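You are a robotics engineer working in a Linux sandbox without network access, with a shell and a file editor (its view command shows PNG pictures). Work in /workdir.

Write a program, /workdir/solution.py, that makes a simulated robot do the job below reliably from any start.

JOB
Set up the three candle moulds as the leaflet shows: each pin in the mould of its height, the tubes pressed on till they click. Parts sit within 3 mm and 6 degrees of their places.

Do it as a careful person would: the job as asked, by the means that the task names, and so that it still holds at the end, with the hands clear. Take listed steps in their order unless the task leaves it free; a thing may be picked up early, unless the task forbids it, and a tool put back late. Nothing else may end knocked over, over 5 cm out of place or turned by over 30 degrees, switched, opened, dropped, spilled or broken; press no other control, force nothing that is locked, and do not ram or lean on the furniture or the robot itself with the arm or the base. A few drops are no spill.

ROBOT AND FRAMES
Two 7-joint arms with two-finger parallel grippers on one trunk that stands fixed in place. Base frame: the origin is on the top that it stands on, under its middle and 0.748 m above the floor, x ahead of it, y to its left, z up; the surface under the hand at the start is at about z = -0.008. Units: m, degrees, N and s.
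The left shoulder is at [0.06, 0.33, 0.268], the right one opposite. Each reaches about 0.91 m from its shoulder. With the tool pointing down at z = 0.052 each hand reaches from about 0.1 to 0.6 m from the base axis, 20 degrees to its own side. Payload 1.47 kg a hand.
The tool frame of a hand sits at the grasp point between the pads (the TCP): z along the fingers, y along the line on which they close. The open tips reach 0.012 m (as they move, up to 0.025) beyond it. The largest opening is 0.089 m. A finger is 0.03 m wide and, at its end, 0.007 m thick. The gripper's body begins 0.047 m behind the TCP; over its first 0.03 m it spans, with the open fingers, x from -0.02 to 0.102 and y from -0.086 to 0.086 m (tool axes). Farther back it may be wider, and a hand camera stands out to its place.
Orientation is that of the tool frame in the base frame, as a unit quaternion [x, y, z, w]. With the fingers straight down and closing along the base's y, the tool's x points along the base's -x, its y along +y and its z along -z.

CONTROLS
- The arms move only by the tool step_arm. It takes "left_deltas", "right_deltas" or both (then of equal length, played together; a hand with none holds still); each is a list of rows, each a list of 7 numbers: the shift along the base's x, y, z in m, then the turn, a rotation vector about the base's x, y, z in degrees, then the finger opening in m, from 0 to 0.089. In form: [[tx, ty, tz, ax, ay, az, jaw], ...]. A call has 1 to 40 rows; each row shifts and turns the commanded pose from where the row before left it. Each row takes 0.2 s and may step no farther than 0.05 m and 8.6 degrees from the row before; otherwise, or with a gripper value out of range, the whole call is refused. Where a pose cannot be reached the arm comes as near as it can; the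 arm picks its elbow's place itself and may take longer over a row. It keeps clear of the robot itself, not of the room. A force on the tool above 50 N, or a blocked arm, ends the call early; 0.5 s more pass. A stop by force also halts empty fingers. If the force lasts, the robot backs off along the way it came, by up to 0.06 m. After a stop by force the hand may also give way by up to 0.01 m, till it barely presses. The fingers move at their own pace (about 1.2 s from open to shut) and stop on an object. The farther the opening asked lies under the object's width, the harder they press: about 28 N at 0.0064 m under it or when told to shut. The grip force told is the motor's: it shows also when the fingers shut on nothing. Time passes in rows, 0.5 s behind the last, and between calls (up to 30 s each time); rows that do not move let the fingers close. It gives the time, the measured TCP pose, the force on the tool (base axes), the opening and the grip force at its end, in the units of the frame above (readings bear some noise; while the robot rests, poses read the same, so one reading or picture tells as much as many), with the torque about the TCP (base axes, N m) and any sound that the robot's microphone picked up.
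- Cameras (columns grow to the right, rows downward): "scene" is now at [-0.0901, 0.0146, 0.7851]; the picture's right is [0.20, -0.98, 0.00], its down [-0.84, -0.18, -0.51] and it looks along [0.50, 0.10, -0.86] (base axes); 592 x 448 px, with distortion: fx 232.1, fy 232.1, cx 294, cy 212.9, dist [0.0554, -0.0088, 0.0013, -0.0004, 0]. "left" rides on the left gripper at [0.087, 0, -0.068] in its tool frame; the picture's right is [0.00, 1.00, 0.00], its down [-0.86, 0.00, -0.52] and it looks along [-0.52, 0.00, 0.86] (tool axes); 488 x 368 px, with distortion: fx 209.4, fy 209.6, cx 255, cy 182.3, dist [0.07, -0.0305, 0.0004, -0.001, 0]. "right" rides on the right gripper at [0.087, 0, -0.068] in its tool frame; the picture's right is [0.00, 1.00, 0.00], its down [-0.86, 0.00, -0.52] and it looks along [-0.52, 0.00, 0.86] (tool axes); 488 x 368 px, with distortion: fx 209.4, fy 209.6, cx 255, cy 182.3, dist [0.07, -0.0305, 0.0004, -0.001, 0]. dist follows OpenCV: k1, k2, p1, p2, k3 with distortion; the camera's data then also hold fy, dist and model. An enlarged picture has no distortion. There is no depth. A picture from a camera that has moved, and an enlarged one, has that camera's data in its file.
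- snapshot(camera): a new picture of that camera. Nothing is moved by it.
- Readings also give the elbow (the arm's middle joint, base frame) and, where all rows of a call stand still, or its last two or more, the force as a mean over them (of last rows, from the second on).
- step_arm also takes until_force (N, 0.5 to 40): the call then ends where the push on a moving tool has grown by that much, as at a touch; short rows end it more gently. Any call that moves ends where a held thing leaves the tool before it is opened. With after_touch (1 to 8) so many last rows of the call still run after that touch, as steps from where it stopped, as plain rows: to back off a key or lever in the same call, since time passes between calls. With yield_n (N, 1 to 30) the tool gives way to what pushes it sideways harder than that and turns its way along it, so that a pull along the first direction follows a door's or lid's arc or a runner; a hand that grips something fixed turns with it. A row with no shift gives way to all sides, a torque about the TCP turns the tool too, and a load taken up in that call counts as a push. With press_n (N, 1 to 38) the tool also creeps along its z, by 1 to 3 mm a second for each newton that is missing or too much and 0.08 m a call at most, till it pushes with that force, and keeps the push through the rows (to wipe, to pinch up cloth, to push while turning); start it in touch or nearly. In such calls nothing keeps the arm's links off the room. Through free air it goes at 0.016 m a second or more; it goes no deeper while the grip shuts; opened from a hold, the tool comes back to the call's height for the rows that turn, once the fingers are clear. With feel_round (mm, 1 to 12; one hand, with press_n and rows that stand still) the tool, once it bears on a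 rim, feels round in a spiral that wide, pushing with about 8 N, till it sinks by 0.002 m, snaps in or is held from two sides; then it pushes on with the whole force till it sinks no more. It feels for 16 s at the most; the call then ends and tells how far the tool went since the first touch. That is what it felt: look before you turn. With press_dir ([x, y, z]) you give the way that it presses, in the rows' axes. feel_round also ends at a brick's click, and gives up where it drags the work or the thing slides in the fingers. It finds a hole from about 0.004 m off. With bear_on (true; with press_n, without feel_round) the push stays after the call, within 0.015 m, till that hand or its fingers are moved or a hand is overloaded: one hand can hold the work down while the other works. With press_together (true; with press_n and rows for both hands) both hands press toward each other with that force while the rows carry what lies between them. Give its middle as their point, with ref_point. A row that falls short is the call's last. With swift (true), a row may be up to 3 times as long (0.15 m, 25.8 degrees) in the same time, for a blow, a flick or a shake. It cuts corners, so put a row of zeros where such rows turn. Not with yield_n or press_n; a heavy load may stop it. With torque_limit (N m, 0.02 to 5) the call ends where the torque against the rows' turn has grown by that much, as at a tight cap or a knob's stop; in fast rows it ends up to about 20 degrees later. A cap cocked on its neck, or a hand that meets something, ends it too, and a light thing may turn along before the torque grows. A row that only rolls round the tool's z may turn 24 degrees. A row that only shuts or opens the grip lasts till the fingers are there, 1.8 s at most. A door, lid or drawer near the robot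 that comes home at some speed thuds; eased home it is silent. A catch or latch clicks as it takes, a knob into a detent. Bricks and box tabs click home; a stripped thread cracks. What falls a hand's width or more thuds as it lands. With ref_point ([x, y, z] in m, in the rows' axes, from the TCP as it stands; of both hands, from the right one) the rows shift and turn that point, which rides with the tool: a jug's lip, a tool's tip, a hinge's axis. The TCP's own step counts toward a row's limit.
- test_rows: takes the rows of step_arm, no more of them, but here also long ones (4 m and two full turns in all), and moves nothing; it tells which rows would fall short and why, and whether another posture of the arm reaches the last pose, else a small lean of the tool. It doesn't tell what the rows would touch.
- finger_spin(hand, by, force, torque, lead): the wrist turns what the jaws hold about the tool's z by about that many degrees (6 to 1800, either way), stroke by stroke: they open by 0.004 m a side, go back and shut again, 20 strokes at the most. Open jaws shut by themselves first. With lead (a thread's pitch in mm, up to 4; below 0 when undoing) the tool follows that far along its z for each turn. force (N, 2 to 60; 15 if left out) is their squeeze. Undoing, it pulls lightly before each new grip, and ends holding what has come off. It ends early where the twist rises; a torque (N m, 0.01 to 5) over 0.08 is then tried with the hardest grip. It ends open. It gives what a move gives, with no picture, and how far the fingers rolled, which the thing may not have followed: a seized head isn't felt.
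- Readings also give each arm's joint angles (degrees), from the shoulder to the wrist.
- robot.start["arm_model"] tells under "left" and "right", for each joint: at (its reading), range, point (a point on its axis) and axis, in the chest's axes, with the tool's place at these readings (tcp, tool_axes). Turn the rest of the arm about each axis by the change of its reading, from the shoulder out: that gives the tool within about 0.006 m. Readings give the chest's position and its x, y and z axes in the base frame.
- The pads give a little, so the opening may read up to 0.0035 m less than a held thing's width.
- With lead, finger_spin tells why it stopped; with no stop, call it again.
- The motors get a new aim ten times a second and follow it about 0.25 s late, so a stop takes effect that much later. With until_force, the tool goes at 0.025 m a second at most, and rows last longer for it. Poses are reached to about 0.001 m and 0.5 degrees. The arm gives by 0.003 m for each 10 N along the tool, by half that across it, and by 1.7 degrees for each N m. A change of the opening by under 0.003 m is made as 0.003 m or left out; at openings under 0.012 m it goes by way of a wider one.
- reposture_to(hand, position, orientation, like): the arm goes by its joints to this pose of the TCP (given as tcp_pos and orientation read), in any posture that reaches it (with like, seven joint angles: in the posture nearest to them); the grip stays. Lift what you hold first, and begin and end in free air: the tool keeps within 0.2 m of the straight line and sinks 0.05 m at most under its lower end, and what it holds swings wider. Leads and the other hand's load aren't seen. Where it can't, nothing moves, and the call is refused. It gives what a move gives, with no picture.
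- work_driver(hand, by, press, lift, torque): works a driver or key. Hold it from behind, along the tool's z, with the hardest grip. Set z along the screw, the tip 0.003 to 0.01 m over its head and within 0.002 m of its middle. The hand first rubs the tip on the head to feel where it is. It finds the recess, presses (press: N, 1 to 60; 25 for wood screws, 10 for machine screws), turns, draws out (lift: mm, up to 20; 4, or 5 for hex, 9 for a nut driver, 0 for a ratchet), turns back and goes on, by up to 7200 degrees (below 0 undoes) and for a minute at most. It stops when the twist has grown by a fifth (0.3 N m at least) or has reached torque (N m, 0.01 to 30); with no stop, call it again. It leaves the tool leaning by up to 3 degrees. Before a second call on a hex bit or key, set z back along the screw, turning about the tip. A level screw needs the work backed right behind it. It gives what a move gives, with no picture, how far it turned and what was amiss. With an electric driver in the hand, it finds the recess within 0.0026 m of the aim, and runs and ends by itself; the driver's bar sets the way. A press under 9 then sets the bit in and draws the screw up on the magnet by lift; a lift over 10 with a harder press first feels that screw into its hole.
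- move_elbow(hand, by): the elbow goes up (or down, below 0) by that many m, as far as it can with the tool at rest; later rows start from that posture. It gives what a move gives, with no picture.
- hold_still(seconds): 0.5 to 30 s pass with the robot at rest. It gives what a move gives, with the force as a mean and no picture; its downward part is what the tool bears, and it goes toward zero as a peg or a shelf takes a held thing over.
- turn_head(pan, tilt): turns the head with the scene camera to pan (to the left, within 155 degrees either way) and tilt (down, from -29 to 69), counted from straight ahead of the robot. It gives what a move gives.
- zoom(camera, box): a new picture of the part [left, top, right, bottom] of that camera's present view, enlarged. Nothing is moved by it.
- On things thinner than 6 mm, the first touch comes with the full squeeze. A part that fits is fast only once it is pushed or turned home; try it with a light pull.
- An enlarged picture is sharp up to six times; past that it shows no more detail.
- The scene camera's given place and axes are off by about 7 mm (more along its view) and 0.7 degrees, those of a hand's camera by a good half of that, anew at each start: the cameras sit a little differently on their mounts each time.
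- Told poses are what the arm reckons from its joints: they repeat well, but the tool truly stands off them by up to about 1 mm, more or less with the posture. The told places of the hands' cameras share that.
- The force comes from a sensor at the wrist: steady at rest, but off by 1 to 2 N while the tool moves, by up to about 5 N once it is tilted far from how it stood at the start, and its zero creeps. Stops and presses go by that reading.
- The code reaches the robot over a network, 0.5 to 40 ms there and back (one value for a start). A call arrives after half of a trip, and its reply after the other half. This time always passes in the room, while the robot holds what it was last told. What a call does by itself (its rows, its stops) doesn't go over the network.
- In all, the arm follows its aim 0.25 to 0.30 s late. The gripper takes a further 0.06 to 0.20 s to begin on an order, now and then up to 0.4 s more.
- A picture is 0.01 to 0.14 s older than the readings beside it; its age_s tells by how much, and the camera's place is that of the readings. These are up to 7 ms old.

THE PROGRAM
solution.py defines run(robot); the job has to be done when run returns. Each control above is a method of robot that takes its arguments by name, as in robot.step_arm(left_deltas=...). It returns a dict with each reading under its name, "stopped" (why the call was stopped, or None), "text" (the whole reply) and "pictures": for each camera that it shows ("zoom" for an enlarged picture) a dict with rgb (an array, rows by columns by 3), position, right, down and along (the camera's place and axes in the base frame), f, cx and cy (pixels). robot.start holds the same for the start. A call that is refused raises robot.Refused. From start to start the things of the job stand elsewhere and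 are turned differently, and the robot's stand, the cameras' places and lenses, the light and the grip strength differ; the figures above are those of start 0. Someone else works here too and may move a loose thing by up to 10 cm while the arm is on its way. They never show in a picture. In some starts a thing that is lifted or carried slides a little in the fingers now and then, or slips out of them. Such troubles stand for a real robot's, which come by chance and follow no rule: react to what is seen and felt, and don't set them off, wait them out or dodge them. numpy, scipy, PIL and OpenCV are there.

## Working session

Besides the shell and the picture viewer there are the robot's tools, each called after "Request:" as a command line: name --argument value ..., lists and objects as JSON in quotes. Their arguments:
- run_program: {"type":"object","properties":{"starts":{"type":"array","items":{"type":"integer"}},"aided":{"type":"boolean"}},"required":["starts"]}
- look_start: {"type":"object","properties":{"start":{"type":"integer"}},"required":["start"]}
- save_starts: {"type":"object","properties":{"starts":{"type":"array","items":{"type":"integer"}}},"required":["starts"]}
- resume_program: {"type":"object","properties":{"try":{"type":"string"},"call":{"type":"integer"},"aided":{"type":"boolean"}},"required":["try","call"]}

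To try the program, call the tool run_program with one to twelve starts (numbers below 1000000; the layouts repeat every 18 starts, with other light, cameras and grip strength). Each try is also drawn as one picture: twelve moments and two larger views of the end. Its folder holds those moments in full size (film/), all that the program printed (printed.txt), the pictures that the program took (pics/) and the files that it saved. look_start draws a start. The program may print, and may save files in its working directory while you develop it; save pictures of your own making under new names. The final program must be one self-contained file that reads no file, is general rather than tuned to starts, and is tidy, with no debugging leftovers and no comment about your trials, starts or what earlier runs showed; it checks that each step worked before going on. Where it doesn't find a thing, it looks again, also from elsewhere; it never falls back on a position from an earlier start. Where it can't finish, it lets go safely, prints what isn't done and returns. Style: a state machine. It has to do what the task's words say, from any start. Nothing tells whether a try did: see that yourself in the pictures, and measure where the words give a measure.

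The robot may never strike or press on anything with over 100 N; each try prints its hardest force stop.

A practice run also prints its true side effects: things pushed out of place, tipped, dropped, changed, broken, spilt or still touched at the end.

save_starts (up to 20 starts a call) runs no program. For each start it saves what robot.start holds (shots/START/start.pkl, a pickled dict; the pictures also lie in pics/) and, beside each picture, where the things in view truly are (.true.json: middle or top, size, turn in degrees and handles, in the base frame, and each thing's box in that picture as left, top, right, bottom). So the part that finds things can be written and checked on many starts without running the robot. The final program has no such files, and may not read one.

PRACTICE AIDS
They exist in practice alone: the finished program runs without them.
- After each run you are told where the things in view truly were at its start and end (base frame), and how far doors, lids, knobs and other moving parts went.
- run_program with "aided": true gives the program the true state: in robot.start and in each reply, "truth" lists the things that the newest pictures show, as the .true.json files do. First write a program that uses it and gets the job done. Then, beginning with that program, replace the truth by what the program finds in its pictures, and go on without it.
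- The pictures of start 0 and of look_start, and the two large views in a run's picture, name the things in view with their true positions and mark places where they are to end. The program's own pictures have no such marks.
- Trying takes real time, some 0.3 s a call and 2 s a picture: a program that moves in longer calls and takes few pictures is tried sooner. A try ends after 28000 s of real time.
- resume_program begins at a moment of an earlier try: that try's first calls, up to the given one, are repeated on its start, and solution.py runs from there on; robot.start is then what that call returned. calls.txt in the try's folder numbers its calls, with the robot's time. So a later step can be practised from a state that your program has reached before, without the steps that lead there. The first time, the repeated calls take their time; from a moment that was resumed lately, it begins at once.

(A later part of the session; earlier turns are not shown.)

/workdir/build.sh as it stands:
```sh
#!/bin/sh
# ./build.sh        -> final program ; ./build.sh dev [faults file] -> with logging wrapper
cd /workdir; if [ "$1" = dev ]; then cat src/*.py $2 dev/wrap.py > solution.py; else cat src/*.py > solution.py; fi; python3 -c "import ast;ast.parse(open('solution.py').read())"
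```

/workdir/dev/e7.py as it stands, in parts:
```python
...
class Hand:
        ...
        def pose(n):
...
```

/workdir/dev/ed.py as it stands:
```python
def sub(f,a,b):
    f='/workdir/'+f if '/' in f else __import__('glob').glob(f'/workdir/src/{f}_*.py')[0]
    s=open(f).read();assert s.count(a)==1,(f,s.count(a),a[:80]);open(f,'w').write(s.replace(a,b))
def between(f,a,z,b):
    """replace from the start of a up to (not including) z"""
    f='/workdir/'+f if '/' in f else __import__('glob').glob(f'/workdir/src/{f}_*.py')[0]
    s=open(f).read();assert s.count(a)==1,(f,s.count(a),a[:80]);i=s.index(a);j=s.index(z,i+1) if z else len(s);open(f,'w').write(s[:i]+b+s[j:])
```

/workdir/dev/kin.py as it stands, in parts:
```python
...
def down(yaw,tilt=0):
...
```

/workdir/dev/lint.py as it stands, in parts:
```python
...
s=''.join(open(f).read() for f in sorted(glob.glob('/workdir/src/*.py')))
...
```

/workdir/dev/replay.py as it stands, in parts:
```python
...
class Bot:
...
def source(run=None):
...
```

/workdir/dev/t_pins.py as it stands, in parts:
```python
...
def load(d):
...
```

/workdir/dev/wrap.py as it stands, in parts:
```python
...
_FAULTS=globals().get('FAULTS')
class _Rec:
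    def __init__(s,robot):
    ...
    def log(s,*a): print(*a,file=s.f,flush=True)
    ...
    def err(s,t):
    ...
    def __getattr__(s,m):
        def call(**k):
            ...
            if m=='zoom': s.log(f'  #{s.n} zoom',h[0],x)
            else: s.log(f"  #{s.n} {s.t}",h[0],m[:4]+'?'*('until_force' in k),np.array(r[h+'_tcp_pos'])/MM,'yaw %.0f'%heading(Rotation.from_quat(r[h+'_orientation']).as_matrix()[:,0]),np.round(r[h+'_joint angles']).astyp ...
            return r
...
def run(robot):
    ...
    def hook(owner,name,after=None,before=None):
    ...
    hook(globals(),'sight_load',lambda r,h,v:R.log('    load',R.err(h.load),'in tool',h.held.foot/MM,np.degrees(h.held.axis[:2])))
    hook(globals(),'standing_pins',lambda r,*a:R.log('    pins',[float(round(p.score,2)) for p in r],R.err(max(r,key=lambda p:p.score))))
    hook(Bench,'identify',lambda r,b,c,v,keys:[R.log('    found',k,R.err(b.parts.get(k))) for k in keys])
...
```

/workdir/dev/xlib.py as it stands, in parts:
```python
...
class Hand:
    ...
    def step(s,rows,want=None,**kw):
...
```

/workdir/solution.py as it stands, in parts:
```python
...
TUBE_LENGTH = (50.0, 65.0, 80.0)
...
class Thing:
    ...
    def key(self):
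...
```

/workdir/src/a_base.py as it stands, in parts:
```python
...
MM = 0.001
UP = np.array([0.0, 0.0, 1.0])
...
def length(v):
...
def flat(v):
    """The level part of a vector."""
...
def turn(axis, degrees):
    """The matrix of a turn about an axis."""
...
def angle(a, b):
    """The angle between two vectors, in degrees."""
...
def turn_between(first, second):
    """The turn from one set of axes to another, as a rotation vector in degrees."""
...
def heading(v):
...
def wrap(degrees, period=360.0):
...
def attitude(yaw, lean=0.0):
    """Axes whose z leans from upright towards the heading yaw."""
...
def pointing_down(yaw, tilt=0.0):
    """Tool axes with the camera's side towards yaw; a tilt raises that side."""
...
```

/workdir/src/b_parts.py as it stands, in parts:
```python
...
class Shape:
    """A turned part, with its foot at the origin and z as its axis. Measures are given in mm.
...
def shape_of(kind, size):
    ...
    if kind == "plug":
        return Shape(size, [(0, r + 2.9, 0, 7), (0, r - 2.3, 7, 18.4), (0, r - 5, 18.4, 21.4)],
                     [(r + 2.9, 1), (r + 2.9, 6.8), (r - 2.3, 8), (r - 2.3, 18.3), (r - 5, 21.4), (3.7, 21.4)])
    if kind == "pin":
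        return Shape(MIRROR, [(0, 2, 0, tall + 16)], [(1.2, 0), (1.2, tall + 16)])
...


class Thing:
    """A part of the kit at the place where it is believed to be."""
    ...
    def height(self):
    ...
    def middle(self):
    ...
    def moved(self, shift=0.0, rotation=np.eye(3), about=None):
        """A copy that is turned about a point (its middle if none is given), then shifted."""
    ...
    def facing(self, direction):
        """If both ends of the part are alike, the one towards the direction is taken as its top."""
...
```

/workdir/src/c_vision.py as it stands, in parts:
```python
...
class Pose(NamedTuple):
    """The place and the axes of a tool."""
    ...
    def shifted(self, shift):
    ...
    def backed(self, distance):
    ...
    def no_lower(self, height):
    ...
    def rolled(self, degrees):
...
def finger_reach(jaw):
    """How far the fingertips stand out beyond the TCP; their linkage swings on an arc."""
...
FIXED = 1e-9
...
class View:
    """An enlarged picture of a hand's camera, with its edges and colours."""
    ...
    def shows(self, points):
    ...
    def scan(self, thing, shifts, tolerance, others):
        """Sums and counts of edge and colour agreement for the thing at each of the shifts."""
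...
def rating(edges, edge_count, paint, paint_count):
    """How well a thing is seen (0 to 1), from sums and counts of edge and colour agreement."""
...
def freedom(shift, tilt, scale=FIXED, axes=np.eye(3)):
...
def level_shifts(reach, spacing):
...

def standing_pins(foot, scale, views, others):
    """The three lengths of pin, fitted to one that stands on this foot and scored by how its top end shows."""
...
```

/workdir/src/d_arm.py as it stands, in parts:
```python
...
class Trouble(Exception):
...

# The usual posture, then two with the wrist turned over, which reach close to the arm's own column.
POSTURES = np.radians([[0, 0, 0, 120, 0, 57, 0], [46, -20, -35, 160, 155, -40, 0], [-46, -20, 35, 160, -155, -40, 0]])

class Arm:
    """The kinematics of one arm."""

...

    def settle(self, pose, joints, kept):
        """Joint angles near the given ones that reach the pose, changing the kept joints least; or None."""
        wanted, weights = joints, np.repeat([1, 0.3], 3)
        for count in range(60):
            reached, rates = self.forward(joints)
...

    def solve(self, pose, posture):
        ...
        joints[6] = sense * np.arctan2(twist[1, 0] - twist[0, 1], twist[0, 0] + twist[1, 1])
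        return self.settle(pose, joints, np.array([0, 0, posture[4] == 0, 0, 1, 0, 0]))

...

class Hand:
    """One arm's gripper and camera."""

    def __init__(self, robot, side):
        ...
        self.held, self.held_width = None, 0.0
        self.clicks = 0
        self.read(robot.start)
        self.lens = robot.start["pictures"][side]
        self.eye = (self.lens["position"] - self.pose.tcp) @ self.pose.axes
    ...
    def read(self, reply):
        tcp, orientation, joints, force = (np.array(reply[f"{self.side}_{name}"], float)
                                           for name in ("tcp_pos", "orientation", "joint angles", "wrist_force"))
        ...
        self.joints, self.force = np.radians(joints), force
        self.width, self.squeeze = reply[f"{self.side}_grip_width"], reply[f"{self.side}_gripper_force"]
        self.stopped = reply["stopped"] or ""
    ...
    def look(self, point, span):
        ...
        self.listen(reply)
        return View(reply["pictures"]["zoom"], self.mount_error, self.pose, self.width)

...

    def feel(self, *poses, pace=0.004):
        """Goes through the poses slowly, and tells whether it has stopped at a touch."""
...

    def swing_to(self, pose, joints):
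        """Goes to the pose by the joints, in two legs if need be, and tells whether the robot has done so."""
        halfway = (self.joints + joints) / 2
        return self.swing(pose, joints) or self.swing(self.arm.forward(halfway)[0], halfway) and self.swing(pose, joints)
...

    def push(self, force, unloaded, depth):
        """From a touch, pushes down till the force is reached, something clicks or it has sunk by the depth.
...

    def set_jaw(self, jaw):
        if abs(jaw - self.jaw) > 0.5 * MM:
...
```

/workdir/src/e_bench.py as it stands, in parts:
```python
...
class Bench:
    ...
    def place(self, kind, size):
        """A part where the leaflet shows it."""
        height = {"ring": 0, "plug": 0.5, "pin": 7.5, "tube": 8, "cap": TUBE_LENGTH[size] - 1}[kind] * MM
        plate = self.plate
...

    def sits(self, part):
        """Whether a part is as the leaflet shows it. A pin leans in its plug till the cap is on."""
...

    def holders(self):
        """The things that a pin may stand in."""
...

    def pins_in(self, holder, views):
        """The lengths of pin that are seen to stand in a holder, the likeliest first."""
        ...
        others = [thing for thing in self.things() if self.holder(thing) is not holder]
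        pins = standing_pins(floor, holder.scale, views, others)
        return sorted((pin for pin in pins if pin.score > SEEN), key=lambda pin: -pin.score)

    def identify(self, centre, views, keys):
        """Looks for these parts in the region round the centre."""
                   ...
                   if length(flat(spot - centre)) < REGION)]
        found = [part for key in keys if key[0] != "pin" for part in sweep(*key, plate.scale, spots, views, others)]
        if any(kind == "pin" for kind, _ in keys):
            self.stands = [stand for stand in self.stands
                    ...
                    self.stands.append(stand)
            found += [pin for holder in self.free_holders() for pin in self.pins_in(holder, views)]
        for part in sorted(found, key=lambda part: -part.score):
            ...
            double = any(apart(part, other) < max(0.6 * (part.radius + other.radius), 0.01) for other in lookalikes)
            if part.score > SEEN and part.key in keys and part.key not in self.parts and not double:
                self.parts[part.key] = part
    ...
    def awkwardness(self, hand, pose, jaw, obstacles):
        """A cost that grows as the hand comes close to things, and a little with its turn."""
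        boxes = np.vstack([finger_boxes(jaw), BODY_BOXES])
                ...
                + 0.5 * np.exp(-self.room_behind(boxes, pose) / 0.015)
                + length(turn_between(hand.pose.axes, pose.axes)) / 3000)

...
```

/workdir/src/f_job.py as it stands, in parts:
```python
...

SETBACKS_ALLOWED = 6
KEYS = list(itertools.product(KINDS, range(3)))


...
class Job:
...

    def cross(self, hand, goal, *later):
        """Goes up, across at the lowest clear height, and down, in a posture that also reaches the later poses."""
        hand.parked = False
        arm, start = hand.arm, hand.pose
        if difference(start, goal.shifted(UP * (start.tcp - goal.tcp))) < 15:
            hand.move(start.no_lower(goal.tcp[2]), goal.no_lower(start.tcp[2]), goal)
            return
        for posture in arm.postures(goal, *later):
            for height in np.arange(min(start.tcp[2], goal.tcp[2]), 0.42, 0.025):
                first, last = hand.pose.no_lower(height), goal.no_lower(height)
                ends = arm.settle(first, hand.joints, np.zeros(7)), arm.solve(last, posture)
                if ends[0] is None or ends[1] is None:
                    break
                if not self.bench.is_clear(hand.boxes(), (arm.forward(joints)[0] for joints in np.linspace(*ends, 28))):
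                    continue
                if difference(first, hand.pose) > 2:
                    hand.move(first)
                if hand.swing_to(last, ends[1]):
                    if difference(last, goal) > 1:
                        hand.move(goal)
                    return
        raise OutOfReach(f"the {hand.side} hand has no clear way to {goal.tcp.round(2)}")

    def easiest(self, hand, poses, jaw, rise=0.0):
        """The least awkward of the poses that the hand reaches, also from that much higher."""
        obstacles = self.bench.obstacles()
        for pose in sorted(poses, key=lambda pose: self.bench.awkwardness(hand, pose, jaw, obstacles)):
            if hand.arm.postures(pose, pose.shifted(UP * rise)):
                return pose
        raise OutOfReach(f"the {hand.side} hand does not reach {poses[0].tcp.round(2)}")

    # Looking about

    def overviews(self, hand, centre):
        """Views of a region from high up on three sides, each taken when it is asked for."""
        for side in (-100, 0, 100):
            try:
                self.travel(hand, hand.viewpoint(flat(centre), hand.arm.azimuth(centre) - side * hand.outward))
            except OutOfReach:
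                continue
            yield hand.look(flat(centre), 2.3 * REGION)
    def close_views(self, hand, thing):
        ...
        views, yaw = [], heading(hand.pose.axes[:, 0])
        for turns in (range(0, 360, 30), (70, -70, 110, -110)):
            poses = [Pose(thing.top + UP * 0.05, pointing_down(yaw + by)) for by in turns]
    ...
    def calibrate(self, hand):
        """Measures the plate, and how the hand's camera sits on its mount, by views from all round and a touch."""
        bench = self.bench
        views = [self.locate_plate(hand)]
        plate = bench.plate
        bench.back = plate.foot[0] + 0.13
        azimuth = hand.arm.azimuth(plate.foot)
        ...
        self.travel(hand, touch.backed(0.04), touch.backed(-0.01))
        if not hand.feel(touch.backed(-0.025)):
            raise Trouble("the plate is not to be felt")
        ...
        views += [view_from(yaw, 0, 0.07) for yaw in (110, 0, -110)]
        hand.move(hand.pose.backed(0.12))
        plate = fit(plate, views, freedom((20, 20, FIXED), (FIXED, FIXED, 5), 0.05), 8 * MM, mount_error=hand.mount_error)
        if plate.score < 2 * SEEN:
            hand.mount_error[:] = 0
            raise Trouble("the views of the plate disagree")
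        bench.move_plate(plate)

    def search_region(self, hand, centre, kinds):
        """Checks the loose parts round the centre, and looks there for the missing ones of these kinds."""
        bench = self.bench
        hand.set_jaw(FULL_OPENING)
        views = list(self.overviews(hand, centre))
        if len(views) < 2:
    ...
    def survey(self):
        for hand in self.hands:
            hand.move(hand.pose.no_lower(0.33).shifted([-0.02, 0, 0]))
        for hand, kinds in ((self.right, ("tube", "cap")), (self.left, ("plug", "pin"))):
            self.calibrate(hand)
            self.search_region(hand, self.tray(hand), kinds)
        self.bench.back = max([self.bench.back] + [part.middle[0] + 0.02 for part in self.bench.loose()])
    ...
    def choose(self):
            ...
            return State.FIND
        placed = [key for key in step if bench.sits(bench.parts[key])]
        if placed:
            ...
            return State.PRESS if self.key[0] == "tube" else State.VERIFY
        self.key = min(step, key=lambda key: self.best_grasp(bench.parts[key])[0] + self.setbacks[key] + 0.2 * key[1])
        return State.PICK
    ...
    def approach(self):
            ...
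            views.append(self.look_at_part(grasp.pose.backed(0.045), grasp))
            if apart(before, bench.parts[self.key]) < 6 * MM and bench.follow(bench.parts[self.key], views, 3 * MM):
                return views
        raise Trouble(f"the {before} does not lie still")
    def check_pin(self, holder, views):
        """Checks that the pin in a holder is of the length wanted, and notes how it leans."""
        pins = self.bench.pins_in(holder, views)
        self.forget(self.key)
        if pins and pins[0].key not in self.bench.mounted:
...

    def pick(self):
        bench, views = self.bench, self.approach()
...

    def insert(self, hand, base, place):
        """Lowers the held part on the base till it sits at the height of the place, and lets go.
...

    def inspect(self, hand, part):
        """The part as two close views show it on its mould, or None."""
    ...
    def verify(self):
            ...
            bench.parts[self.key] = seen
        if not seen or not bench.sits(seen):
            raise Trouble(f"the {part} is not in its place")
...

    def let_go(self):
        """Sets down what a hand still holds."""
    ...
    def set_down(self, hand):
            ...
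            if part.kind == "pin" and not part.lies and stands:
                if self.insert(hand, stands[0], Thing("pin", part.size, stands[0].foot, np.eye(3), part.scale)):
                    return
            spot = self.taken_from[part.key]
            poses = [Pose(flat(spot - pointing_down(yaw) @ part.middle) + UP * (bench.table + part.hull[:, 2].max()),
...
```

```bash
cd /workdir && python3 - <<'E'
import sys;sys.path.insert(0,'dev')
from ed import *
# parts
between('b','        return Shape(size, [(0, r + 2.9, 0, 7)','    if kind == "pin"','''        return Shape(size, [(0, r + 2.7, 0, 7), (0, r - 2.5, 7, 18.4), (0, r - 5.2, 18.4, 21.4)],
                     [(r + 2.7, 1), (r + 2.7, 6.8), (r - 2.5, 8), (r - 2.5, 18.3), (r - 5.2, 21.4), (3.7, 21.4)])
''')
# pins
between('c','def standing_pins(',None,'''def standing_pin(size, foot, scale, views, others):
    """A pin of one length, fitted to one that stands loosely on this foot and scored by how its top end shows."""
    upright, pivot = Thing("pin", size, foot, np.eye(3), scale), foot + UP * 7 * MM
    guesses = [upright.moved(0, turn(lean, length(lean)), pivot) for lean in level_shifts(7.5, 1.5) if length(lean) < 8]
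    guesses.sort(key=lambda guess: -rating(*sum(view.scan(guess, np.zeros((1, 3)), 1.6 * MM, others) for view in views)))
    firmness = freedom((0.5, 0.5, FIXED), (4, 4, FIXED))
    pin = max((fit(guess, views, firmness, 1.5 * MM, others, pivot) for guess in guesses[:3]), key=lambda pin: pin.score)
    pin.score = end_contrast(pin, views, others)
    return pin
''')
# arm
between('d','# The usual posture, then two','class Arm','''USUAL = np.radians([0, 0, 0, 120, 0, 57, 0])
TURNED_OVER = np.radians([46, -20, -35, 160, 155, -40, 0])  # Reaches close to the arm's own column.


def is_turned_over(joints):
    return abs(joints[4]) > np.pi / 2


''')
between('d','    def settle(self, pose, joints, kept):','        for count in range(60)','''    def settle(self, pose, joints):
        """Joint angles that reach the pose in the same posture as the given ones, or None."""
        wanted, weights = joints, np.repeat([1, 0.3], 3)
        kept = np.array([0, 0, not is_turned_over(joints), 0, 1, 0, 0])
''')
between('d','        return self.settle(pose, joints, np.array([0, 0, posture','class Hand','''        return self.settle(pose, joints)

    def postures(self, *poses):
        """The postures in which all the poses are reached; the wrist is turned over only where it has to be."""
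        def serves(posture, roll=0):
            return all(self.solve(pose.rolled(roll), posture) is not None for pose in poses)

        if serves(USUAL):
            return [USUAL]
        close = length(flat(poses[0].tcp - self.shoulder)) < 0.25 and not serves(USUAL, 180)
        return [TURNED_OVER] if close and serves(TURNED_OVER) else []

    def wrist_turn(self, posture):
        """The joint angles, high over the table, by which the arm changes to a posture from the other one."""
        upper = [55 * np.sign(self.shoulder[1]), -22, 0, 135]
        way = [np.radians(upper + wrist) for wrist in ([0, 62, 80], [0, 0, 80], [165, 0, -85], [165, -62, -85])]
        return way if is_turned_over(posture) else way[::-1]


''')
sub('d','''        self.clicks = 0
        self.read''','''        self.clicks = 0
        self.height_error = 0.0
        self.read''')
between('d','        tcp, orientation, joints, force = (','        self.width, self.squeeze','''        names = "tcp_pos", "orientation", "joint angles", "wrist_force", "moment"
        tcp, orientation, joints, force, moment = (np.array(reply[f"{self.side}_{name}"], float) for name in names)
        self.pose = Pose(tcp - UP * self.height_error, Rotation.from_quat(orientation).as_matrix())
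        self.joints, self.wrench = np.radians(joints), np.array([force, moment])
''')
sub('d','''        return View(reply["pictures"]["zoom"], self.mount_error, self.pose, self.width)''','''        picture = reply["pictures"]["zoom"]
        picture = dict(picture, position=picture["position"] - UP * self.height_error)
        return View(picture, self.mount_error, self.pose, self.width)''')
sub('d','def feel(self, *poses, pace=0.004):','def feel(self, *poses, pace=0.003):')
between('d','    def swing_to(self, pose, joints):','        try:','''    def swing_to(self, pose, joints):
        """Goes to the pose by the joints, and tells whether the robot has agreed to."""
''')
between('d','    def push(self, force, unloaded, depth):','    def set_jaw','''    def creep(self, unloaded, next_step):
        """From a touch, makes small steps by the load that is felt, then takes the load off.

        next_step gets the force and the torque, and gives a shift in mm or None at the end.
        """
        start, ordered = self.pose.tcp, np.zeros(3)
        for _ in range(24):
            shift = next_step(*(self.wrench - unloaded))
            if shift is None:
                break
            self.play([np.r_[shift * MM, 0, 0, 0], np.zeros(6)])
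            ordered += shift * MM
        self.play(self.rows_through([self.pose.shifted(self.pose.tcp - start - ordered)], 0.01))
        self.check_hold()

    def push(self, unloaded, limit, height):
        """Pushes down, giving way sideways, till the force is at the limit, the TCP at the height, or something clicks."""
        clicks = self.clicks

        def next_step(force, _):
            if force[2] > limit or self.clicks > clicks or self.pose.tcp[2] < height:
                return None
            return np.clip(0.3 * flat(force), -2, 2) - UP * np.clip(0.7 * (limit - force[2]) + 1, 1.5, 3)

        self.creep(unloaded, next_step)

    def edge_in(self, unloaded, height):
        """Slides a part that has caught on a rim off it, under a light load, till the TCP is at the height.

        The torque shows where it bears. A plug has to go away from there, a tube or a cap towards it.
        """
        def next_step(force, torque):
            if self.pose.tcp[2] < height:
                return None
            torque = torque - np.cross(self.load.foot - self.pose.tcp, force)
            bearing = np.cross(UP, torque) / max(force[2], 3) / self.held.radius
            sideways = (-0.7 if self.held.kind == "plug" else 0.7) * bearing + 0.15 * flat(force)
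            return np.clip(sideways, -1, 1) - UP * np.clip((3.5 - force[2]) / 2.5, -1, 1.4)

        self.creep(unloaded, next_step)

''')
# bench
sub('e','{"ring": 0, "plug": 0.5, "pin": 7.5, "tube": 8, "cap": TUBE_LENGTH[size] - 1}','{"ring": 0, "plug": 0, "pin": 7, "tube": 7, "cap": TUBE_LENGTH[size] - 1}')
between('e','    def sits(self, part):','    def holders','''    def sits(self, part, slack=1.0):
        """Whether a part is as the leaflet shows it. A pin leans in its plug till the cap is on."""
        place, part = self.place(*part.key), part.facing(UP)
        spin = wrap(heading(part.axes[:, 0]) - heading(place.axes[:, 0]), 180) if part.kind == "cap" else 0
        return (length(flat(part.foot - place.foot)) < 6 * MM and abs(part.middle[2] - place.middle[2]) < 2.5 * MM * slack
                and angle(part.axis, UP) < (9 if part.kind == "pin" else 4 * slack) and abs(spin) < 4)

''')
between('e','        pins = standing_pins(floor','    def identify','''        pins = [standing_pin(size, floor, holder.scale, views, others) for size in range(3)]
        return sorted((pin for pin in pins if pin.score > least), key=lambda pin: -pin.score)

''')
sub('e','def pins_in(self, holder, views):','def pins_in(self, holder, views, least=SEEN):')
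sub('e','for part in sweep(*key, plate.scale, spots, views, others)]','for part in sweep(*key, plate.scale, spots, views, others)\n                 if part.score > SEEN]')
sub('e','for pin in self.pins_in(holder, views)]','for pin in self.pins_in(holder, views, SEEN / 2)]')
sub('e','if part.score > SEEN and part.key in keys and','if part.key in keys and')
sub('e','''        """A cost that grows as the hand comes close to things, and a little with its turn."""''','''        """A cost that grows as the hand comes close to things, and a little with the twist of its wrist."""''')
sub('e','''                + length(turn_between(hand.pose.axes, pose.axes)) / 3000)''','''                + (wrap(heading(pose.axes[:, 0]) - hand.arm.azimuth(pose.tcp)) / 600) ** 2)''')
E
cat > /tmp/a.py <<'E'
exec(open('/workdir/dev/t_pins.py').read())
print([max(round(float(standing_pin(s,d['foot'],d['scale'],*load(d)).score),2) for s in range(3)) for d in D if d['size'] is None])
E
python3 /tmp/a.py
```

```text
[-0.0, 0.0, 0.0, -0.0, 0.0, 0.0, 0.0, 0.0, 0.0, 0.0, -0.0, -0.0, 0.11, 0.19, 0.13, -0.0, 0.13, 0.0, 0.12, 0.18, 0.12]
```

```bash
cd /workdir && python3 - <<'E'
import sys;sys.path.insert(0,'dev')
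from ed import *
between('f','    def cross(self, hand, goal, *later):','    # Looking about','''    def cross(self, hand, goal, *later):
        """Takes the hand to the goal, in a posture that also reaches the later poses."""
        hand.parked = False
        arm, start = hand.arm, hand.pose
        for posture in arm.postures(goal, *later):
            if is_turned_over(posture) != is_turned_over(hand.joints):
                for joints in arm.wrist_turn(posture):
                    self.swing_over(hand, arm.forward(joints)[0], joints)
            elif difference(start, goal.shifted(UP * (start.tcp - goal.tcp))) < 15:
                return hand.move(start.no_lower(goal.tcp[2]), goal.no_lower(start.tcp[2]), goal)
            return self.swing_over(hand, goal, arm.solve(goal, posture))
        raise OutOfReach(f"the {hand.side} hand does not reach {goal.tcp.round(2)}")

    def swing_over(self, hand, goal, joints):
        """Goes up, across by the joints at the lowest clear height, and down."""
        arm = hand.arm
        for height in np.arange(min(hand.pose.tcp[2], goal.tcp[2]), 0.42, 0.025):
            first, last = hand.pose.no_lower(height), goal.no_lower(height)
            ends = arm.settle(first, hand.joints), arm.settle(last, joints)
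            if ends[0] is None or ends[1] is None:
                break
            if not self.bench.is_clear(hand.boxes(), (arm.forward(between)[0] for between in np.linspace(*ends, 28))):
                continue
            if difference(first, hand.pose) > 2:
                hand.move(first)
            if hand.swing_to(last, ends[1]):
                if difference(last, goal) > 1:
                    hand.move(goal)
                return
        raise OutOfReach(f"the {hand.side} hand has no clear way to {goal.tcp.round(2)}")

    def easiest(self, hand, poses, jaw, rise=0.0):
        """The least awkward of the poses that the hand reaches, also from that much higher."""
        def cost(pose):
            return (self.bench.awkwardness(hand, pose, jaw, obstacles)
                    + length(turn_between(hand.pose.axes, pose.axes)) / 1500)

        obstacles = self.bench.obstacles()
        for pose in sorted(poses, key=cost):
            if hand.arm.postures(pose, pose.shifted(UP * rise)):
                return pose
        raise OutOfReach(f"the {hand.side} hand does not reach {poses[0].tcp.round(2)}")

''')
sub('f','(70, -70, 110, -110)','(100, -100, 125, -125)')
sub('f','''        plate = bench.plate
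        bench.back = plate''','''        plate = rough = bench.plate
        bench.back = plate''')
sub('f','if not hand.feel(touch.backed(-0.025)):','if not hand.feel(touch.backed(-0.025), pace=0.002):')
between('f','''        hand.move(hand.pose.backed(0.12))
''','    def search_region','''        plate = fit(plate, views, freedom((20, 20, FIXED), (FIXED, FIXED, 5), 0.05), 8 * MM, mount_error=hand.mount_error)
        if plate.score < 2 * SEEN:
            hand.mount_error[:] = 0
            raise Trouble("the views of the plate disagree")
        if hand is self.right:
            hand.height_error += plate.foot[2] - rough.foot[2]
            plate = plate.moved(UP * (rough.foot - plate.foot))
        bench.move_plate(plate)
        hand.move(hand.pose.backed(0.12))

''')
sub('f','''by views from all round and a touch."""''','''by views from all round and a touch.

        The left hand goes first; the right hand's heights are then made to agree with it.
        """''')
sub('f','''        for hand, kinds in ((self.right, ("tube", "cap")), (self.left, ("plug", "pin"))):
            self.calibrate(hand)
''','''        for hand in self.hands:
            self.calibrate(hand)
        for hand, kinds in ((self.right, ("tube", "cap")), (self.left, ("plug", "pin"))):
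''')
between('f','        placed = [key for key in step if bench.sits','        self.key = min(step','''        pressed = step[0][0] in PRESSED
        placed = [key for key in step if bench.sits(bench.parts[key], 2.4 if pressed else 1)]
        if placed:
            self.key, self.hand = placed[0], self.nearer(bench.parts[placed[0]].foot)
            return State.PRESS if pressed else State.VERIFY
''')
sub('f','SETBACKS_ALLOWED = 6\n','SETBACKS_ALLOWED = 6\nPRESSED = ("plug", "tube")\n')
sub('f','''            if apart(before, bench.parts[self.key]) < 6 * MM and bench.follow(bench.parts[self.key], views, 3 * MM):
''','''            part = bench.parts[self.key]
            spread = angle(*(flat(view.eye - part.middle) for view in views))
            if apart(before, part) < 6 * MM and spread > 45 and bench.follow(part, views, 3 * MM):
''')
between('f','        pins = self.bench.pins_in(holder, views)\n        self.forget','    def pick(','''        bench, wanted = self.bench, self.bench.parts[self.key]
        pins = bench.pins_in(holder, views)
        self.forget(self.key)
        if not pins:
            bench.phantoms.append(wanted)
        elif pins[0].key not in bench.mounted:
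            mistaken = bench.parts.get(pins[0].key)
            bench.parts[pins[0].key] = pins[0]
            if mistaken:
                bench.parts[self.key] = Thing(*self.key, mistaken.foot, mistaken.axes, mistaken.scale)
        if not pins or pins[0].key != self.key:
            raise Trouble(f"this is not the {wanted}")

''')
between('f','    def insert(self, hand, base, place):','    def inspect(','''    def line_up(self, hand, base, place):
        """Brings the held part just over the base. Gives the base as it is seen from there, or None."""
        pin = self.bench.parts["pin", place.size] if place.kind in ("tube", "cap") else base
        rise = pin.top[2] - place.foot[2] + 0.03
        poses = [placing(hand.held, place, pointing_down(yaw)) for yaw in range(0, 360, 15)]
        goal = self.easiest(hand, poses, hand.width + 16 * MM, rise)
        self.travel(hand, goal.shifted(UP * rise), goal)
        base = self.sight_base(hand, base)
        if not base:
            return None
        entry = flat(base.top) + UP * ((pin if place.kind == "cap" else base).top[2] + 7 * MM)
        hover = placing(hand.held, place.moved(entry - place.foot), goal.axes)
        if hand.feel(hover.no_lower(hand.pose.tcp[2]), hover, pace=0.005):
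            raise Trouble(f"something is in the way of the {place}")
        return self.sight_base(hand, base) or base

    def thread(self, hand, tube, place):
        """Brings the cap's hub over the tip of the leaning pin, and with it to the middle of the tube.

        Gives the tube as it is seen from there, or None.
        """
        pin = self.bench.parts["pin", place.size]
        views = self.close_views(hand, pin.moved(UP * 0.4 * pin.height))
        foot = pin.foot + flat((self.bench.sight(tube, views, hiding=[hand.load]) or tube).foot - pin.foot)
        lean = flat(standing_pin(pin.size, foot, pin.scale, views, [tube]).top - foot)
        tube = self.line_up(hand, tube, place)
        if not tube:
            return None
        on_rim = placing(hand.held, place.moved(tube.top - place.foot), hand.pose.axes)
        aside = on_rim.shifted(0.85 * lean + UP * 4 * MM)
        if hand.feel(aside.no_lower(hand.pose.tcp[2]), aside, on_rim.shifted(UP * 3 * MM), pace=0.002):
            hand.move(hand.pose.backed(0.02))
            raise Trouble(f"the {place} has missed its pin")
        return self.sight_base(hand, tube) or tube

    def insert(self, hand, base, place):
        """Lowers the held part on the base till it bears at the height of the place, and lets go."""
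        slack = {"plug": 4.8, "pin": 6, "tube": 6, "cap": 3}[place.kind] * MM
        hover = hand.pose.tcp[2]
        for hop in np.array([0, 0, 2.5, -2.5, 5, -5] if place.kind == "pin" else [0, 0, 0]) * MM:
            goal = placing(hand.held, place.moved(flat(base.top - place.foot)), hand.pose.axes)
            goal, unloaded = goal.shifted(hop * flat(goal.axes[:, 0])), hand.wrench
            touched = hand.feel(goal.no_lower(hover), goal.shifted(-6 * MM * UP), pace=0.002)
            if place.kind != "pin" and hand.pose.tcp[2] > goal.tcp[2] + slack:
                hand.edge_in(unloaded, max(hand.pose.tcp[2] - 4 * MM, goal.tcp[2] + slack - MM))
                touched = hand.feel(hand.pose.shifted(-12 * MM * UP), pace=0.002)
            if touched and hand.pose.tcp[2] < goal.tcp[2] + slack:
                self.bench.parts[place.key] = hand.load
                hand.release()
                return hand.move(hand.pose.backed(0.045), pace=0.015)
            hand.move(hand.pose.no_lower(hover), pace=0.01)
            base = self.sight_base(hand, base) or base
        hand.move(hand.pose.backed(0.02))
        raise Trouble(f"the {place} does not go home")

    def mount(self):
        bench, hand, place = self.bench, self.hand, self.bench.place(*self.key)
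        bring, clicks = self.thread if place.kind == "cap" else self.line_up, hand.clicks
        base = bring(hand, bench.base(*self.key), place)
        if not base:
            self.locate_plate(hand)
            place = bench.place(*self.key)
            base = bring(hand, bench.base(*self.key), place)
        if not base:
            base = bench.base(*self.key)
            bench.mounted -= {base.key, ("pin", base.size)} if base.kind == "plug" else {base.key}
            raise Trouble(f"the {base} is not to be seen")
        self.insert(hand, base, place)
        if hand.clicks > clicks:
            self.clicked.add(self.key)
        return State.PRESS if place.kind in PRESSED else State.VERIFY

    def press(self):
        """Presses a plug or a tube home with the fingertips on its top. A tube has to click."""
        hand, part = self.hand, self.bench.parts[self.key].facing(UP)
        if self.key in self.clicked:
            return State.VERIFY
        jaw = 2 * part.radius - 9 * MM if part.kind == "tube" else 13 * MM
        yaw, clicks = heading(hand.pose.axes[:, 0]), hand.clicks
        tops = [Pose(part.top, pointing_down(yaw + by)).backed(finger_reach(jaw)) for by in range(0, 360, 30)]
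        top = self.easiest(hand, tops, jaw, 0.025)
        self.travel(hand, top.backed(0.025), top)
        hand.set_jaw(jaw)
        unloaded = hand.wrench
        hand.feel(top.backed(-8 * MM), pace=0.002)
        hand.push(unloaded, 41.0 if part.kind == "tube" or self.setbacks[self.key] else 28.0, top.tcp[2] - 14 * MM)
        hand.move(top.backed(0.025))
        if hand.clicks > clicks:
            self.clicked.add(self.key)
        return State.VERIFY

''')
between('f','''        if not seen or not bench.sits(seen):''','    def let_go','''        unheard = part.kind == "tube" and self.key not in self.clicked
        if not seen or not bench.sits(seen, 0.45 if unheard else 1):
            self.clicked.discard(self.key)
            raise Trouble(f"the {part} is not in its place")
        bench.parts[self.key] = seen.facing(UP).moved(UP * (bench.place(*self.key).middle - seen.middle))
        bench.mounted.add(self.key)
        return State.CHOOSE

''')
sub('f','''                if self.insert(hand, stands[0], Thing("pin", part.size, stands[0].foot, np.eye(3), part.scale)):
                    return
''','''                place = Thing(*part.key, stands[0].foot, np.eye(3), part.scale)
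                stand = self.line_up(hand, stands[0], place)
                if stand:
                    return self.insert(hand, stand, place)
''')
sub('dev/wrap.py','''    hook(globals(),'standing_pins',lambda r,*a:R.log('    pins',[float(round(p.score,2)) for p in r],R.err(max(r,key=lambda p:p.score))))''','''    hook(globals(),'standing_pin',lambda r,*a:(r.score>.12 or R.state=='MOUNT') and R.log('    pin',R.err(r)))''')
sub('dev/wrap.py',"'F',r[h+'_wrist_force'],","'F',r[h+'_wrist_force'],r[h+'_moment'] if R_M(s) else '',")
sub('dev/wrap.py',"class _Rec:","def R_M(s): return s.state=='MOUNT' and s.job.key[0]=='cap'\nclass _Rec:")
E
python3 dev/lint.py; cat dev/noway.py | head -20; ls dev
```

```text
attrs never read set()
unknown attrs set()
long lines [603, 1006] total 1698
import sys;sys.path.insert(0,'/workdir/dev')
from replay import *
def prep(G):
    f=G['Job'].cross;globals().update({k:v for k,v in G.items() if k[0]!='_'})
    def g(job,hand,goal,*later):
        try: return f(job,hand,goal,*later)
        except OutOfReach:
            arm=hand.arm;D=lambda j:None if j is None else np.degrees(j).round().astype(int).tolist()
            print('#',hand.robot.n,hand.side,'from',hand.pose.tcp*1e3,D(hand.joints),'to',goal.tcp*1e3,'yaw',round(heading(goal.axes[:,0])),'r',round(length(flat(goal.tcp-arm.shoulder)),3),'back',job.bench.back)
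            for p in arm.postures(goal,*later):
              for h in np.arange(min(hand.pose.tcp[2],goal.tcp[2]),.42,.05):
                e=arm.settle(hand.pose.no_lower(h),hand.joints,np.zeros(7)),arm.solve(goal.no_lower(h),p)
                o=''
                if all(x is not None for x in e):
                    P=[arm.forward(j)[0] for j in np.linspace(*e,28)];b=hand.boxes();B=job.bench;ob=B.obstacles();ends=np.vstack([corners(x) for x in b])
                    g_=[gaps(b,q,ob) for q in P];i=np.unravel_index(np.argmin(g_),np.shape(g_))
                    o='floor %.0f behind %.0f gap %.0f at %s'%(1e3*min(q.tcp[2]+(ends@q.axes[2]).min() for q in P),1e3*min(B.room_behind(b,q) for q in P),1e3*np.min(g_),list(map(int,i)))
                print('  %.3f'%h,D(e[0]),D(e[1]),o)
            raise
    G['Job'].cross=g;G['print']=lambda *a:0
L
cal.pkl
cmp.py
ds.py
e1.py
e2.py
e3.py
e4.py
e5.py
e6.py
e7.py
e8.py
ed.py
errs.py
grab_pins.py
kin.py
lint.py
noway.py
pics.py
pics2.py
pins_016_start55.pkl
pins_016_start56.pkl
pins_016_start57.pkl
pins_016_start58.pkl
q1.py
rect.py
replay.py
repo.py
t_pins.py
t_survey.py
v0.py
v1.py
wrap.py
xlib.py
```

```bash
cd /workdir && cat > /tmp/a.py <<'E'
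import sys;sys.path.insert(0,'/workdir/dev')
from replay import *
exec(source())
b=Bot('016_start57',0)
for side in ('left','right'):
  a=Hand(b,side).arm
  for az in (-100,-70,-35,0,35,70,100):
    o=[]
    for r in (.125,.15,.18,.21,.235,.26):
        p=flat(a.shoulder)+attitude(az)@[r,0,.025]
        n=[a.postures(Pose(p,pointing_down(y)),Pose(p+UP*.16,pointing_down(y))) for y in range(0,360,30)]
        o.append('%d/%d'%(sum(1 for x in n if x and x[0] is USUAL),sum(1 for x in n if x and x[0] is not USUAL)))
    print(side,az,*o)
E
python3 /tmp/a.py; ./build.sh dev
```

```text
left -100 0/11 0/0 0/0 0/10 11/0 11/0
left -70 0/11 0/10 0/10 0/10 11/0 11/0
left -35 0/10 0/10 0/10 0/11 11/0 11/0
left 0 0/10 0/10 0/11 0/11 11/0 11/0
left 35 0/10 0/11 0/11 0/11 11/0 11/0
left 70 0/11 0/11 0/11 0/11 11/0 11/0
left 100 0/11 0/11 0/11 0/11 11/0 11/0
right -100 0/11 0/11 0/11 0/11 11/0 11/0
right -70 0/11 0/11 0/11 0/11 11/0 11/0
right -35 0/10 0/11 0/11 0/11 11/0 11/0
right 0 0/10 0/10 0/11 0/11 11/0 11/0
right 35 0/10 0/10 0/10 0/11 11/0 11/0
right 70 0/11 0/10 0/10 0/10 11/0 11/0
right 100 0/11 0/0 0/0 0/10 11/0 11/0
```

Request:
run_program --starts '[73,74,75,62]' --aided true

```text
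start 73: the program ran to its end; ended at 785 s after 522 calls; force stops 0; side effects: none; picture: runs/022_start73/film.png
truly, at the start (base frame, m): mould plate middle [0.258, 0.038, 0.007], turned -159.0 degrees; small mould plug middle [0.397, 0.36, 0.013], turned -95.0 degrees; small centring cap middle [0.269, -0.299, 0.01], turned -94.0 degrees; medium mould plug middle [0.39, 0.282, 0.013], turned -95.0 degrees; medium centring cap middle [0.274, -0.216, 0.01], turned -94.0 degrees; large mould plug middle [0.405, 0.438, 0.013], turned -95.0 degrees; large centring cap middle [0.279, -0.134, 0.01], turned -94.0 degrees; small mould tube middle [0.383, -0.281, 0.02], turned -44.0 degrees; medium mould tube middle [0.375, -0.14, 0.035], turned -94.0 degrees; large mould tube middle [0.37, -0.222, 0.043], turned -94.0 degrees; leaflet middle [0.597, 0.11, 0.131], turned -93.0 degrees; yellow t-shirt middle [0.555, -0.33, 0.033], its own corners (two of the hem, then the upper outer ends) [[0.456, -0.353, 0.002], [0.547, -0.364, 0.0], [0.617, -0.407, 0.003], [0.529, -0.232, 0.0]], the middle of its top edge [0.652, -0.297, 0.009], 23% lying open; tube tray middle [0.322, -0.219, 0.005], turned -94.0 degrees
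truly, at the end (base frame, m): mould plate middle [0.258, 0.038, 0.007], turned -159.0 degrees; small mould plug middle [0.345, 0.071, 0.019], turned -95.0 degrees; small centring cap middle [0.345, 0.071, 0.065], turned 23.0 degrees; medium mould plug middle [0.259, 0.039, 0.019], turned -96.0 degrees; medium centring cap middle [0.259, 0.039, 0.08], turned 22.0 degrees; large mould plug middle [0.173, 0.005, 0.019], turned 144.0 degrees; long wick pin middle [0.173, 0.005, 0.064], turned -95.0 degrees; large centring cap middle [0.173, 0.005, 0.095], turned -159.0 degrees; small mould tube middle [0.345, 0.071, 0.041], turned -80.0 degrees; medium mould tube middle [0.259, 0.039, 0.048], turned -109.0 degrees; large mould tube middle [0.173, 0.005, 0.056], turned -139.0 degrees; plug tray middle [0.352, 0.365, 0.009], turned -96.0 degrees; iron middle [0.164, 0.872, 0.217], turned -95.0 degrees; creased cotton square middle [0.516, 0.842, 0.139], its own corners [[0.35, 1.005, 0.14], [0.323, 0.74, 0.139], [0.665, 0.694, 0.142], [0.692, 0.959, 0.14]], 100% lying open; yellow t-shirt middle [0.555, -0.33, 0.033], its own corners (two of the hem, then the upper outer ends) [[0.456, -0.353, 0.002], [0.547, -0.364, 0.0], [0.617, -0.407, 0.003], [0.529, -0.232, 0.0]], the middle of its top edge [0.652, -0.297, 0.009], 23% lying open; tube tray middle [0.318, -0.215, 0.005], turned -94.0 degrees
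truly, parts that move: iron heat dial turns from 0 (shut) to 270 (open) degrees: 0 at the start, 0 to 0 on the way, 0 at the end
[198] Setback in MOUNT: the small pin does not go home.
[468] Setback in PICK: the fingers did not get round the large cap.
[470] Setback in PICK: the large cap is not where it was.
[521] All three moulds are set up.

start 74: the program ran to its end; ended at 899 s after 610 calls; force stops 0; side effects: none; picture: runs/022_start74/film.png
truly, at the start (base frame, m): mould plate middle [0.354, 0.087, -0.001], turned -30.0 degrees; small mould plug middle [0.356, 0.367, 0.006], turned -98.0 degrees; short wick pin middle [0.245, 0.313, 0.027], turned -98.0 degrees; small centring cap middle [0.472, -0.238, 0.002], turned 4.0 degrees; medium mould plug middle [0.345, 0.292, 0.006], turned -98.0 degrees; medium wick pin middle [0.264, 0.448, 0.035], turned -98.0 degrees; medium centring cap middle [0.386, -0.243, 0.002], turned 4.0 degrees; large mould plug middle [0.366, 0.442, 0.006], turned -98.0 degrees; long wick pin middle [0.253, 0.38, 0.042], turned -98.0 degrees; large centring cap middle [0.3, -0.249, 0.002], turned 4.0 degrees; small mould tube middle [0.395, -0.338, 0.008], turned 14.0 degrees; medium mould tube middle [0.294, -0.155, 0.027], turned 4.0 degrees; large mould tube middle [0.391, -0.178, 0.018], turned 89.0 degrees; tube tray middle [0.383, -0.196, -0.003], turned 4.0 degrees; leaflet middle [0.62, 0.224, 0.124], turned -88.0 degrees; yellow t-shirt middle [0.632, -0.28, 0.025], its own corners (two of the hem, then the upper outer ends) [[0.537, -0.316, -0.005], [0.629, -0.315, -0.007], [0.704, -0.348, -0.005], [0.594, -0.186, -0.008]], the middle of its top edge [0.725, -0.235, 0.002], 23% lying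 open
truly, at the end (base frame, m): mould plate middle [0.354, 0.087, -0.001], turned -30.0 degrees; small mould plug middle [0.277, 0.132, 0.011], turned -98.0 degrees; short wick pin middle [0.277, 0.132, 0.04], turned -106.0 degrees; small centring cap middle [0.276, 0.132, 0.056], turned -30.0 degrees; medium mould plug middle [0.355, 0.087, 0.011], turned -97.0 degrees; medium centring cap middle [0.355, 0.087, 0.07], turned -30.0 degrees; large mould plug middle [0.432, 0.042, 0.011], turned -63.0 degrees; long wick pin middle [0.432, 0.042, 0.055], turned -126.0 degrees; large centring cap middle [0.432, 0.042, 0.085], turned 150.0 degrees; small mould tube middle [0.277, 0.132, 0.032], turned -60.0 degrees; medium mould tube middle [0.355, 0.087, 0.04], turned 4.0 degrees; large mould tube middle [0.432, 0.042, 0.047], turned -63.0 degrees; plug tray middle [0.313, 0.373, 0.001], turned -98.0 degrees; creased cotton square middle [0.441, 0.877, 0.132], its own corners [[0.256, 1.017, 0.133], [0.264, 0.751, 0.132], [0.609, 0.75, 0.135], [0.601, 1.016, 0.132]], 100% lying open; ironing board middle [0.438, 0.878, -0.31], turned 3.0 degrees
[262] Setback in MOUNT: the large pin does not go home.
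[609] All three moulds are set up.

start 75: the program ran to its end; ended at 385 s after 217 calls; force stops 0; side effects: cm pin0 is still touched; picture: runs/022_start75/film.png
truly, at the start (base frame, m): mould plate middle [0.254, 0.099, 0.006], turned -49.0 degrees; small mould plug middle [0.364, 0.371, 0.012], turned -96.0 degrees; small centring cap middle [0.229, -0.302, 0.008], turned -95.0 degrees; medium mould plug middle [0.356, 0.294, 0.012], turned -96.0 degrees; medium wick pin middle [0.268, 0.449, 0.042], turned -96.0 degrees; medium centring cap middle [0.236, -0.22, 0.008], turned -95.0 degrees; large mould plug middle [0.372, 0.447, 0.012], turned -96.0 degrees; long wick pin middle [0.262, 0.381, 0.049], turned -96.0 degrees; large centring cap middle [0.243, -0.138, 0.008], turned -95.0 degrees; small mould tube middle [0.295, -0.286, 0.018], turned -29.0 degrees; medium mould tube middle [0.341, -0.146, 0.034], turned -95.0 degrees; large mould tube middle [0.334, -0.228, 0.041], turned -95.0 degrees; leaflet middle [0.564, 0.143, 0.13], turned -92.0 degrees; yellow t-shirt middle [0.525, -0.336, 0.032], its own corners (two of the hem, then the upper outer ends) [[0.426, -0.359, 0.001], [0.517, -0.371, -0.001], [0.587, -0.414, 0.002], [0.499, -0.238, -0.001]], the middle of its top edge [0.622, -0.304, 0.008], 23% lying open; tube tray middle [0.285, -0.224, 0.003], turned -95.0 degrees
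truly, at the end (base frame, m): mould plate middle [0.194, 0.113, 0.006], turned -49.0 degrees; small mould plug middle [0.135, 0.181, 0.018], turned -36.0 degrees; short wick pin middle [0.134, 0.182, 0.093], turned -52.0 degrees; small centring cap middle [0.229, -0.302, 0.008], turned -95.0 degrees; medium mould plug middle [0.194, 0.112, 0.018], turned -96.0 degrees; medium centring cap middle [0.236, -0.22, 0.008], turned -95.0 degrees; large mould plug middle [0.253, 0.044, 0.018], turned -66.0 degrees; large centring cap middle [0.243, -0.138, 0.008], turned -95.0 degrees; small mould tube middle [0.295, -0.286, 0.018], turned -29.0 degrees; medium mould tube middle [0.341, -0.146, 0.034], turned -95.0 degrees; large mould tube middle [0.334, -0.228, 0.041], turned -95.0 degrees; plug tray middle [0.32, 0.376, 0.007], turned -96.0 degrees; yellow t-shirt middle [0.525, -0.336, 0.032], its own corners (two of the hem, then the upper outer ends) [[0.426, -0.359, 0.001], [0.517, -0.371, -0.001], [0.587, -0.414, 0.002], [0.499, -0.238, -0.001]], the middle of its top edge [0.622, -0.304, 0.008], 23% lying open; leaflet middle [0.564, 0.143, 0.13], turned -92.0 degrees; tube tray middle [0.285, -0.224, 0.003], turned -95.0 degrees
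[22] Setback in SURVEY: the views of the plate disagree.
[217] CRASH  = fit(load, [view], firmness, 2.5 * MM, pivot=pads)
  File "solution.py", line 521, in fit
    step = np.linalg.solve(normal[:count, :count], pull[:count])
    r = gufunc(a, b, signature=signature)
    raise LinAlgError("Singular matrix")
numpy.linalg.LinAlgError: Singular matrix

start 62: the program ran to its end; ended at 764 s after 479 calls; force stops 0; side effects: none; picture: runs/022_start62/film.png
truly, at the start (base frame, m): mould plate middle [0.219, 0.102, -0.001], turned 163.0 degrees; small mould plug middle [0.36, 0.375, 0.005], turned -95.0 degrees; small centring cap middle [0.29, -0.275, 0.002], turned -80.0 degrees; medium mould plug middle [0.353, 0.298, 0.005], turned -95.0 degrees; medium wick pin middle [0.263, 0.454, 0.035], turned -95.0 degrees; medium centring cap middle [0.275, -0.194, 0.002], turned -80.0 degrees; large mould plug middle [0.367, 0.452, 0.005], turned -95.0 degrees; long wick pin middle [0.255, 0.384, 0.042], turned -95.0 degrees; large centring cap middle [0.26, -0.113, 0.002], turned -80.0 degrees; small mould tube middle [0.353, -0.256, 0.012], turned 77.0 degrees; medium mould tube middle [0.353, -0.096, 0.027], turned -80.0 degrees; large mould tube middle [0.406, -0.334, 0.014], turned -52.0 degrees; leaflet middle [0.6, 0.134, 0.123], turned -92.0 degrees; yellow t-shirt middle [0.573, -0.284, 0.025], its own corners (two of the hem, then the upper outer ends) [[0.476, -0.314, -0.006], [0.567, -0.319, -0.008], [0.64, -0.358, -0.005], [0.541, -0.188, -0.008]], the middle of its top edge [0.668, -0.246, 0.001], 23% lying open; tube tray middle [0.321, -0.186, -0.003], turned -80.0 degrees
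truly, at the end (base frame, m): mould plate middle [0.219, 0.102, -0.001], turned 163.0 degrees; small mould plug middle [0.306, 0.074, 0.011], turned -110.0 degrees; small centring cap middle [0.306, 0.074, 0.056], turned -17.0 degrees; medium mould plug middle [0.219, 0.102, 0.011], turned -94.0 degrees; medium centring cap middle [0.219, 0.102, 0.071], turned -17.0 degrees; large mould plug middle [0.132, 0.128, 0.011], turned -50.0 degrees; long wick pin middle [0.132, 0.128, 0.055], turned -98.0 degrees; large centring cap middle [0.131, 0.129, 0.086], turned -18.0 degrees; small mould tube middle [0.306, 0.074, 0.032], turned -103.0 degrees; medium mould tube middle [0.219, 0.102, 0.04], turned -110.0 degrees; large mould tube middle [0.132, 0.128, 0.047], turned -106.0 degrees; plug tray middle [0.316, 0.379, 0.001], turned -95.0 degrees; iron middle [0.112, 0.892, 0.209], turned -91.0 degrees; creased cotton square middle [0.465, 0.883, 0.131], its own corners [[0.29, 1.036, 0.133], [0.279, 0.77, 0.131], [0.623, 0.745, 0.134], [0.634, 1.011, 0.132]], 100% lying open
[478] All three moulds are set up.
```

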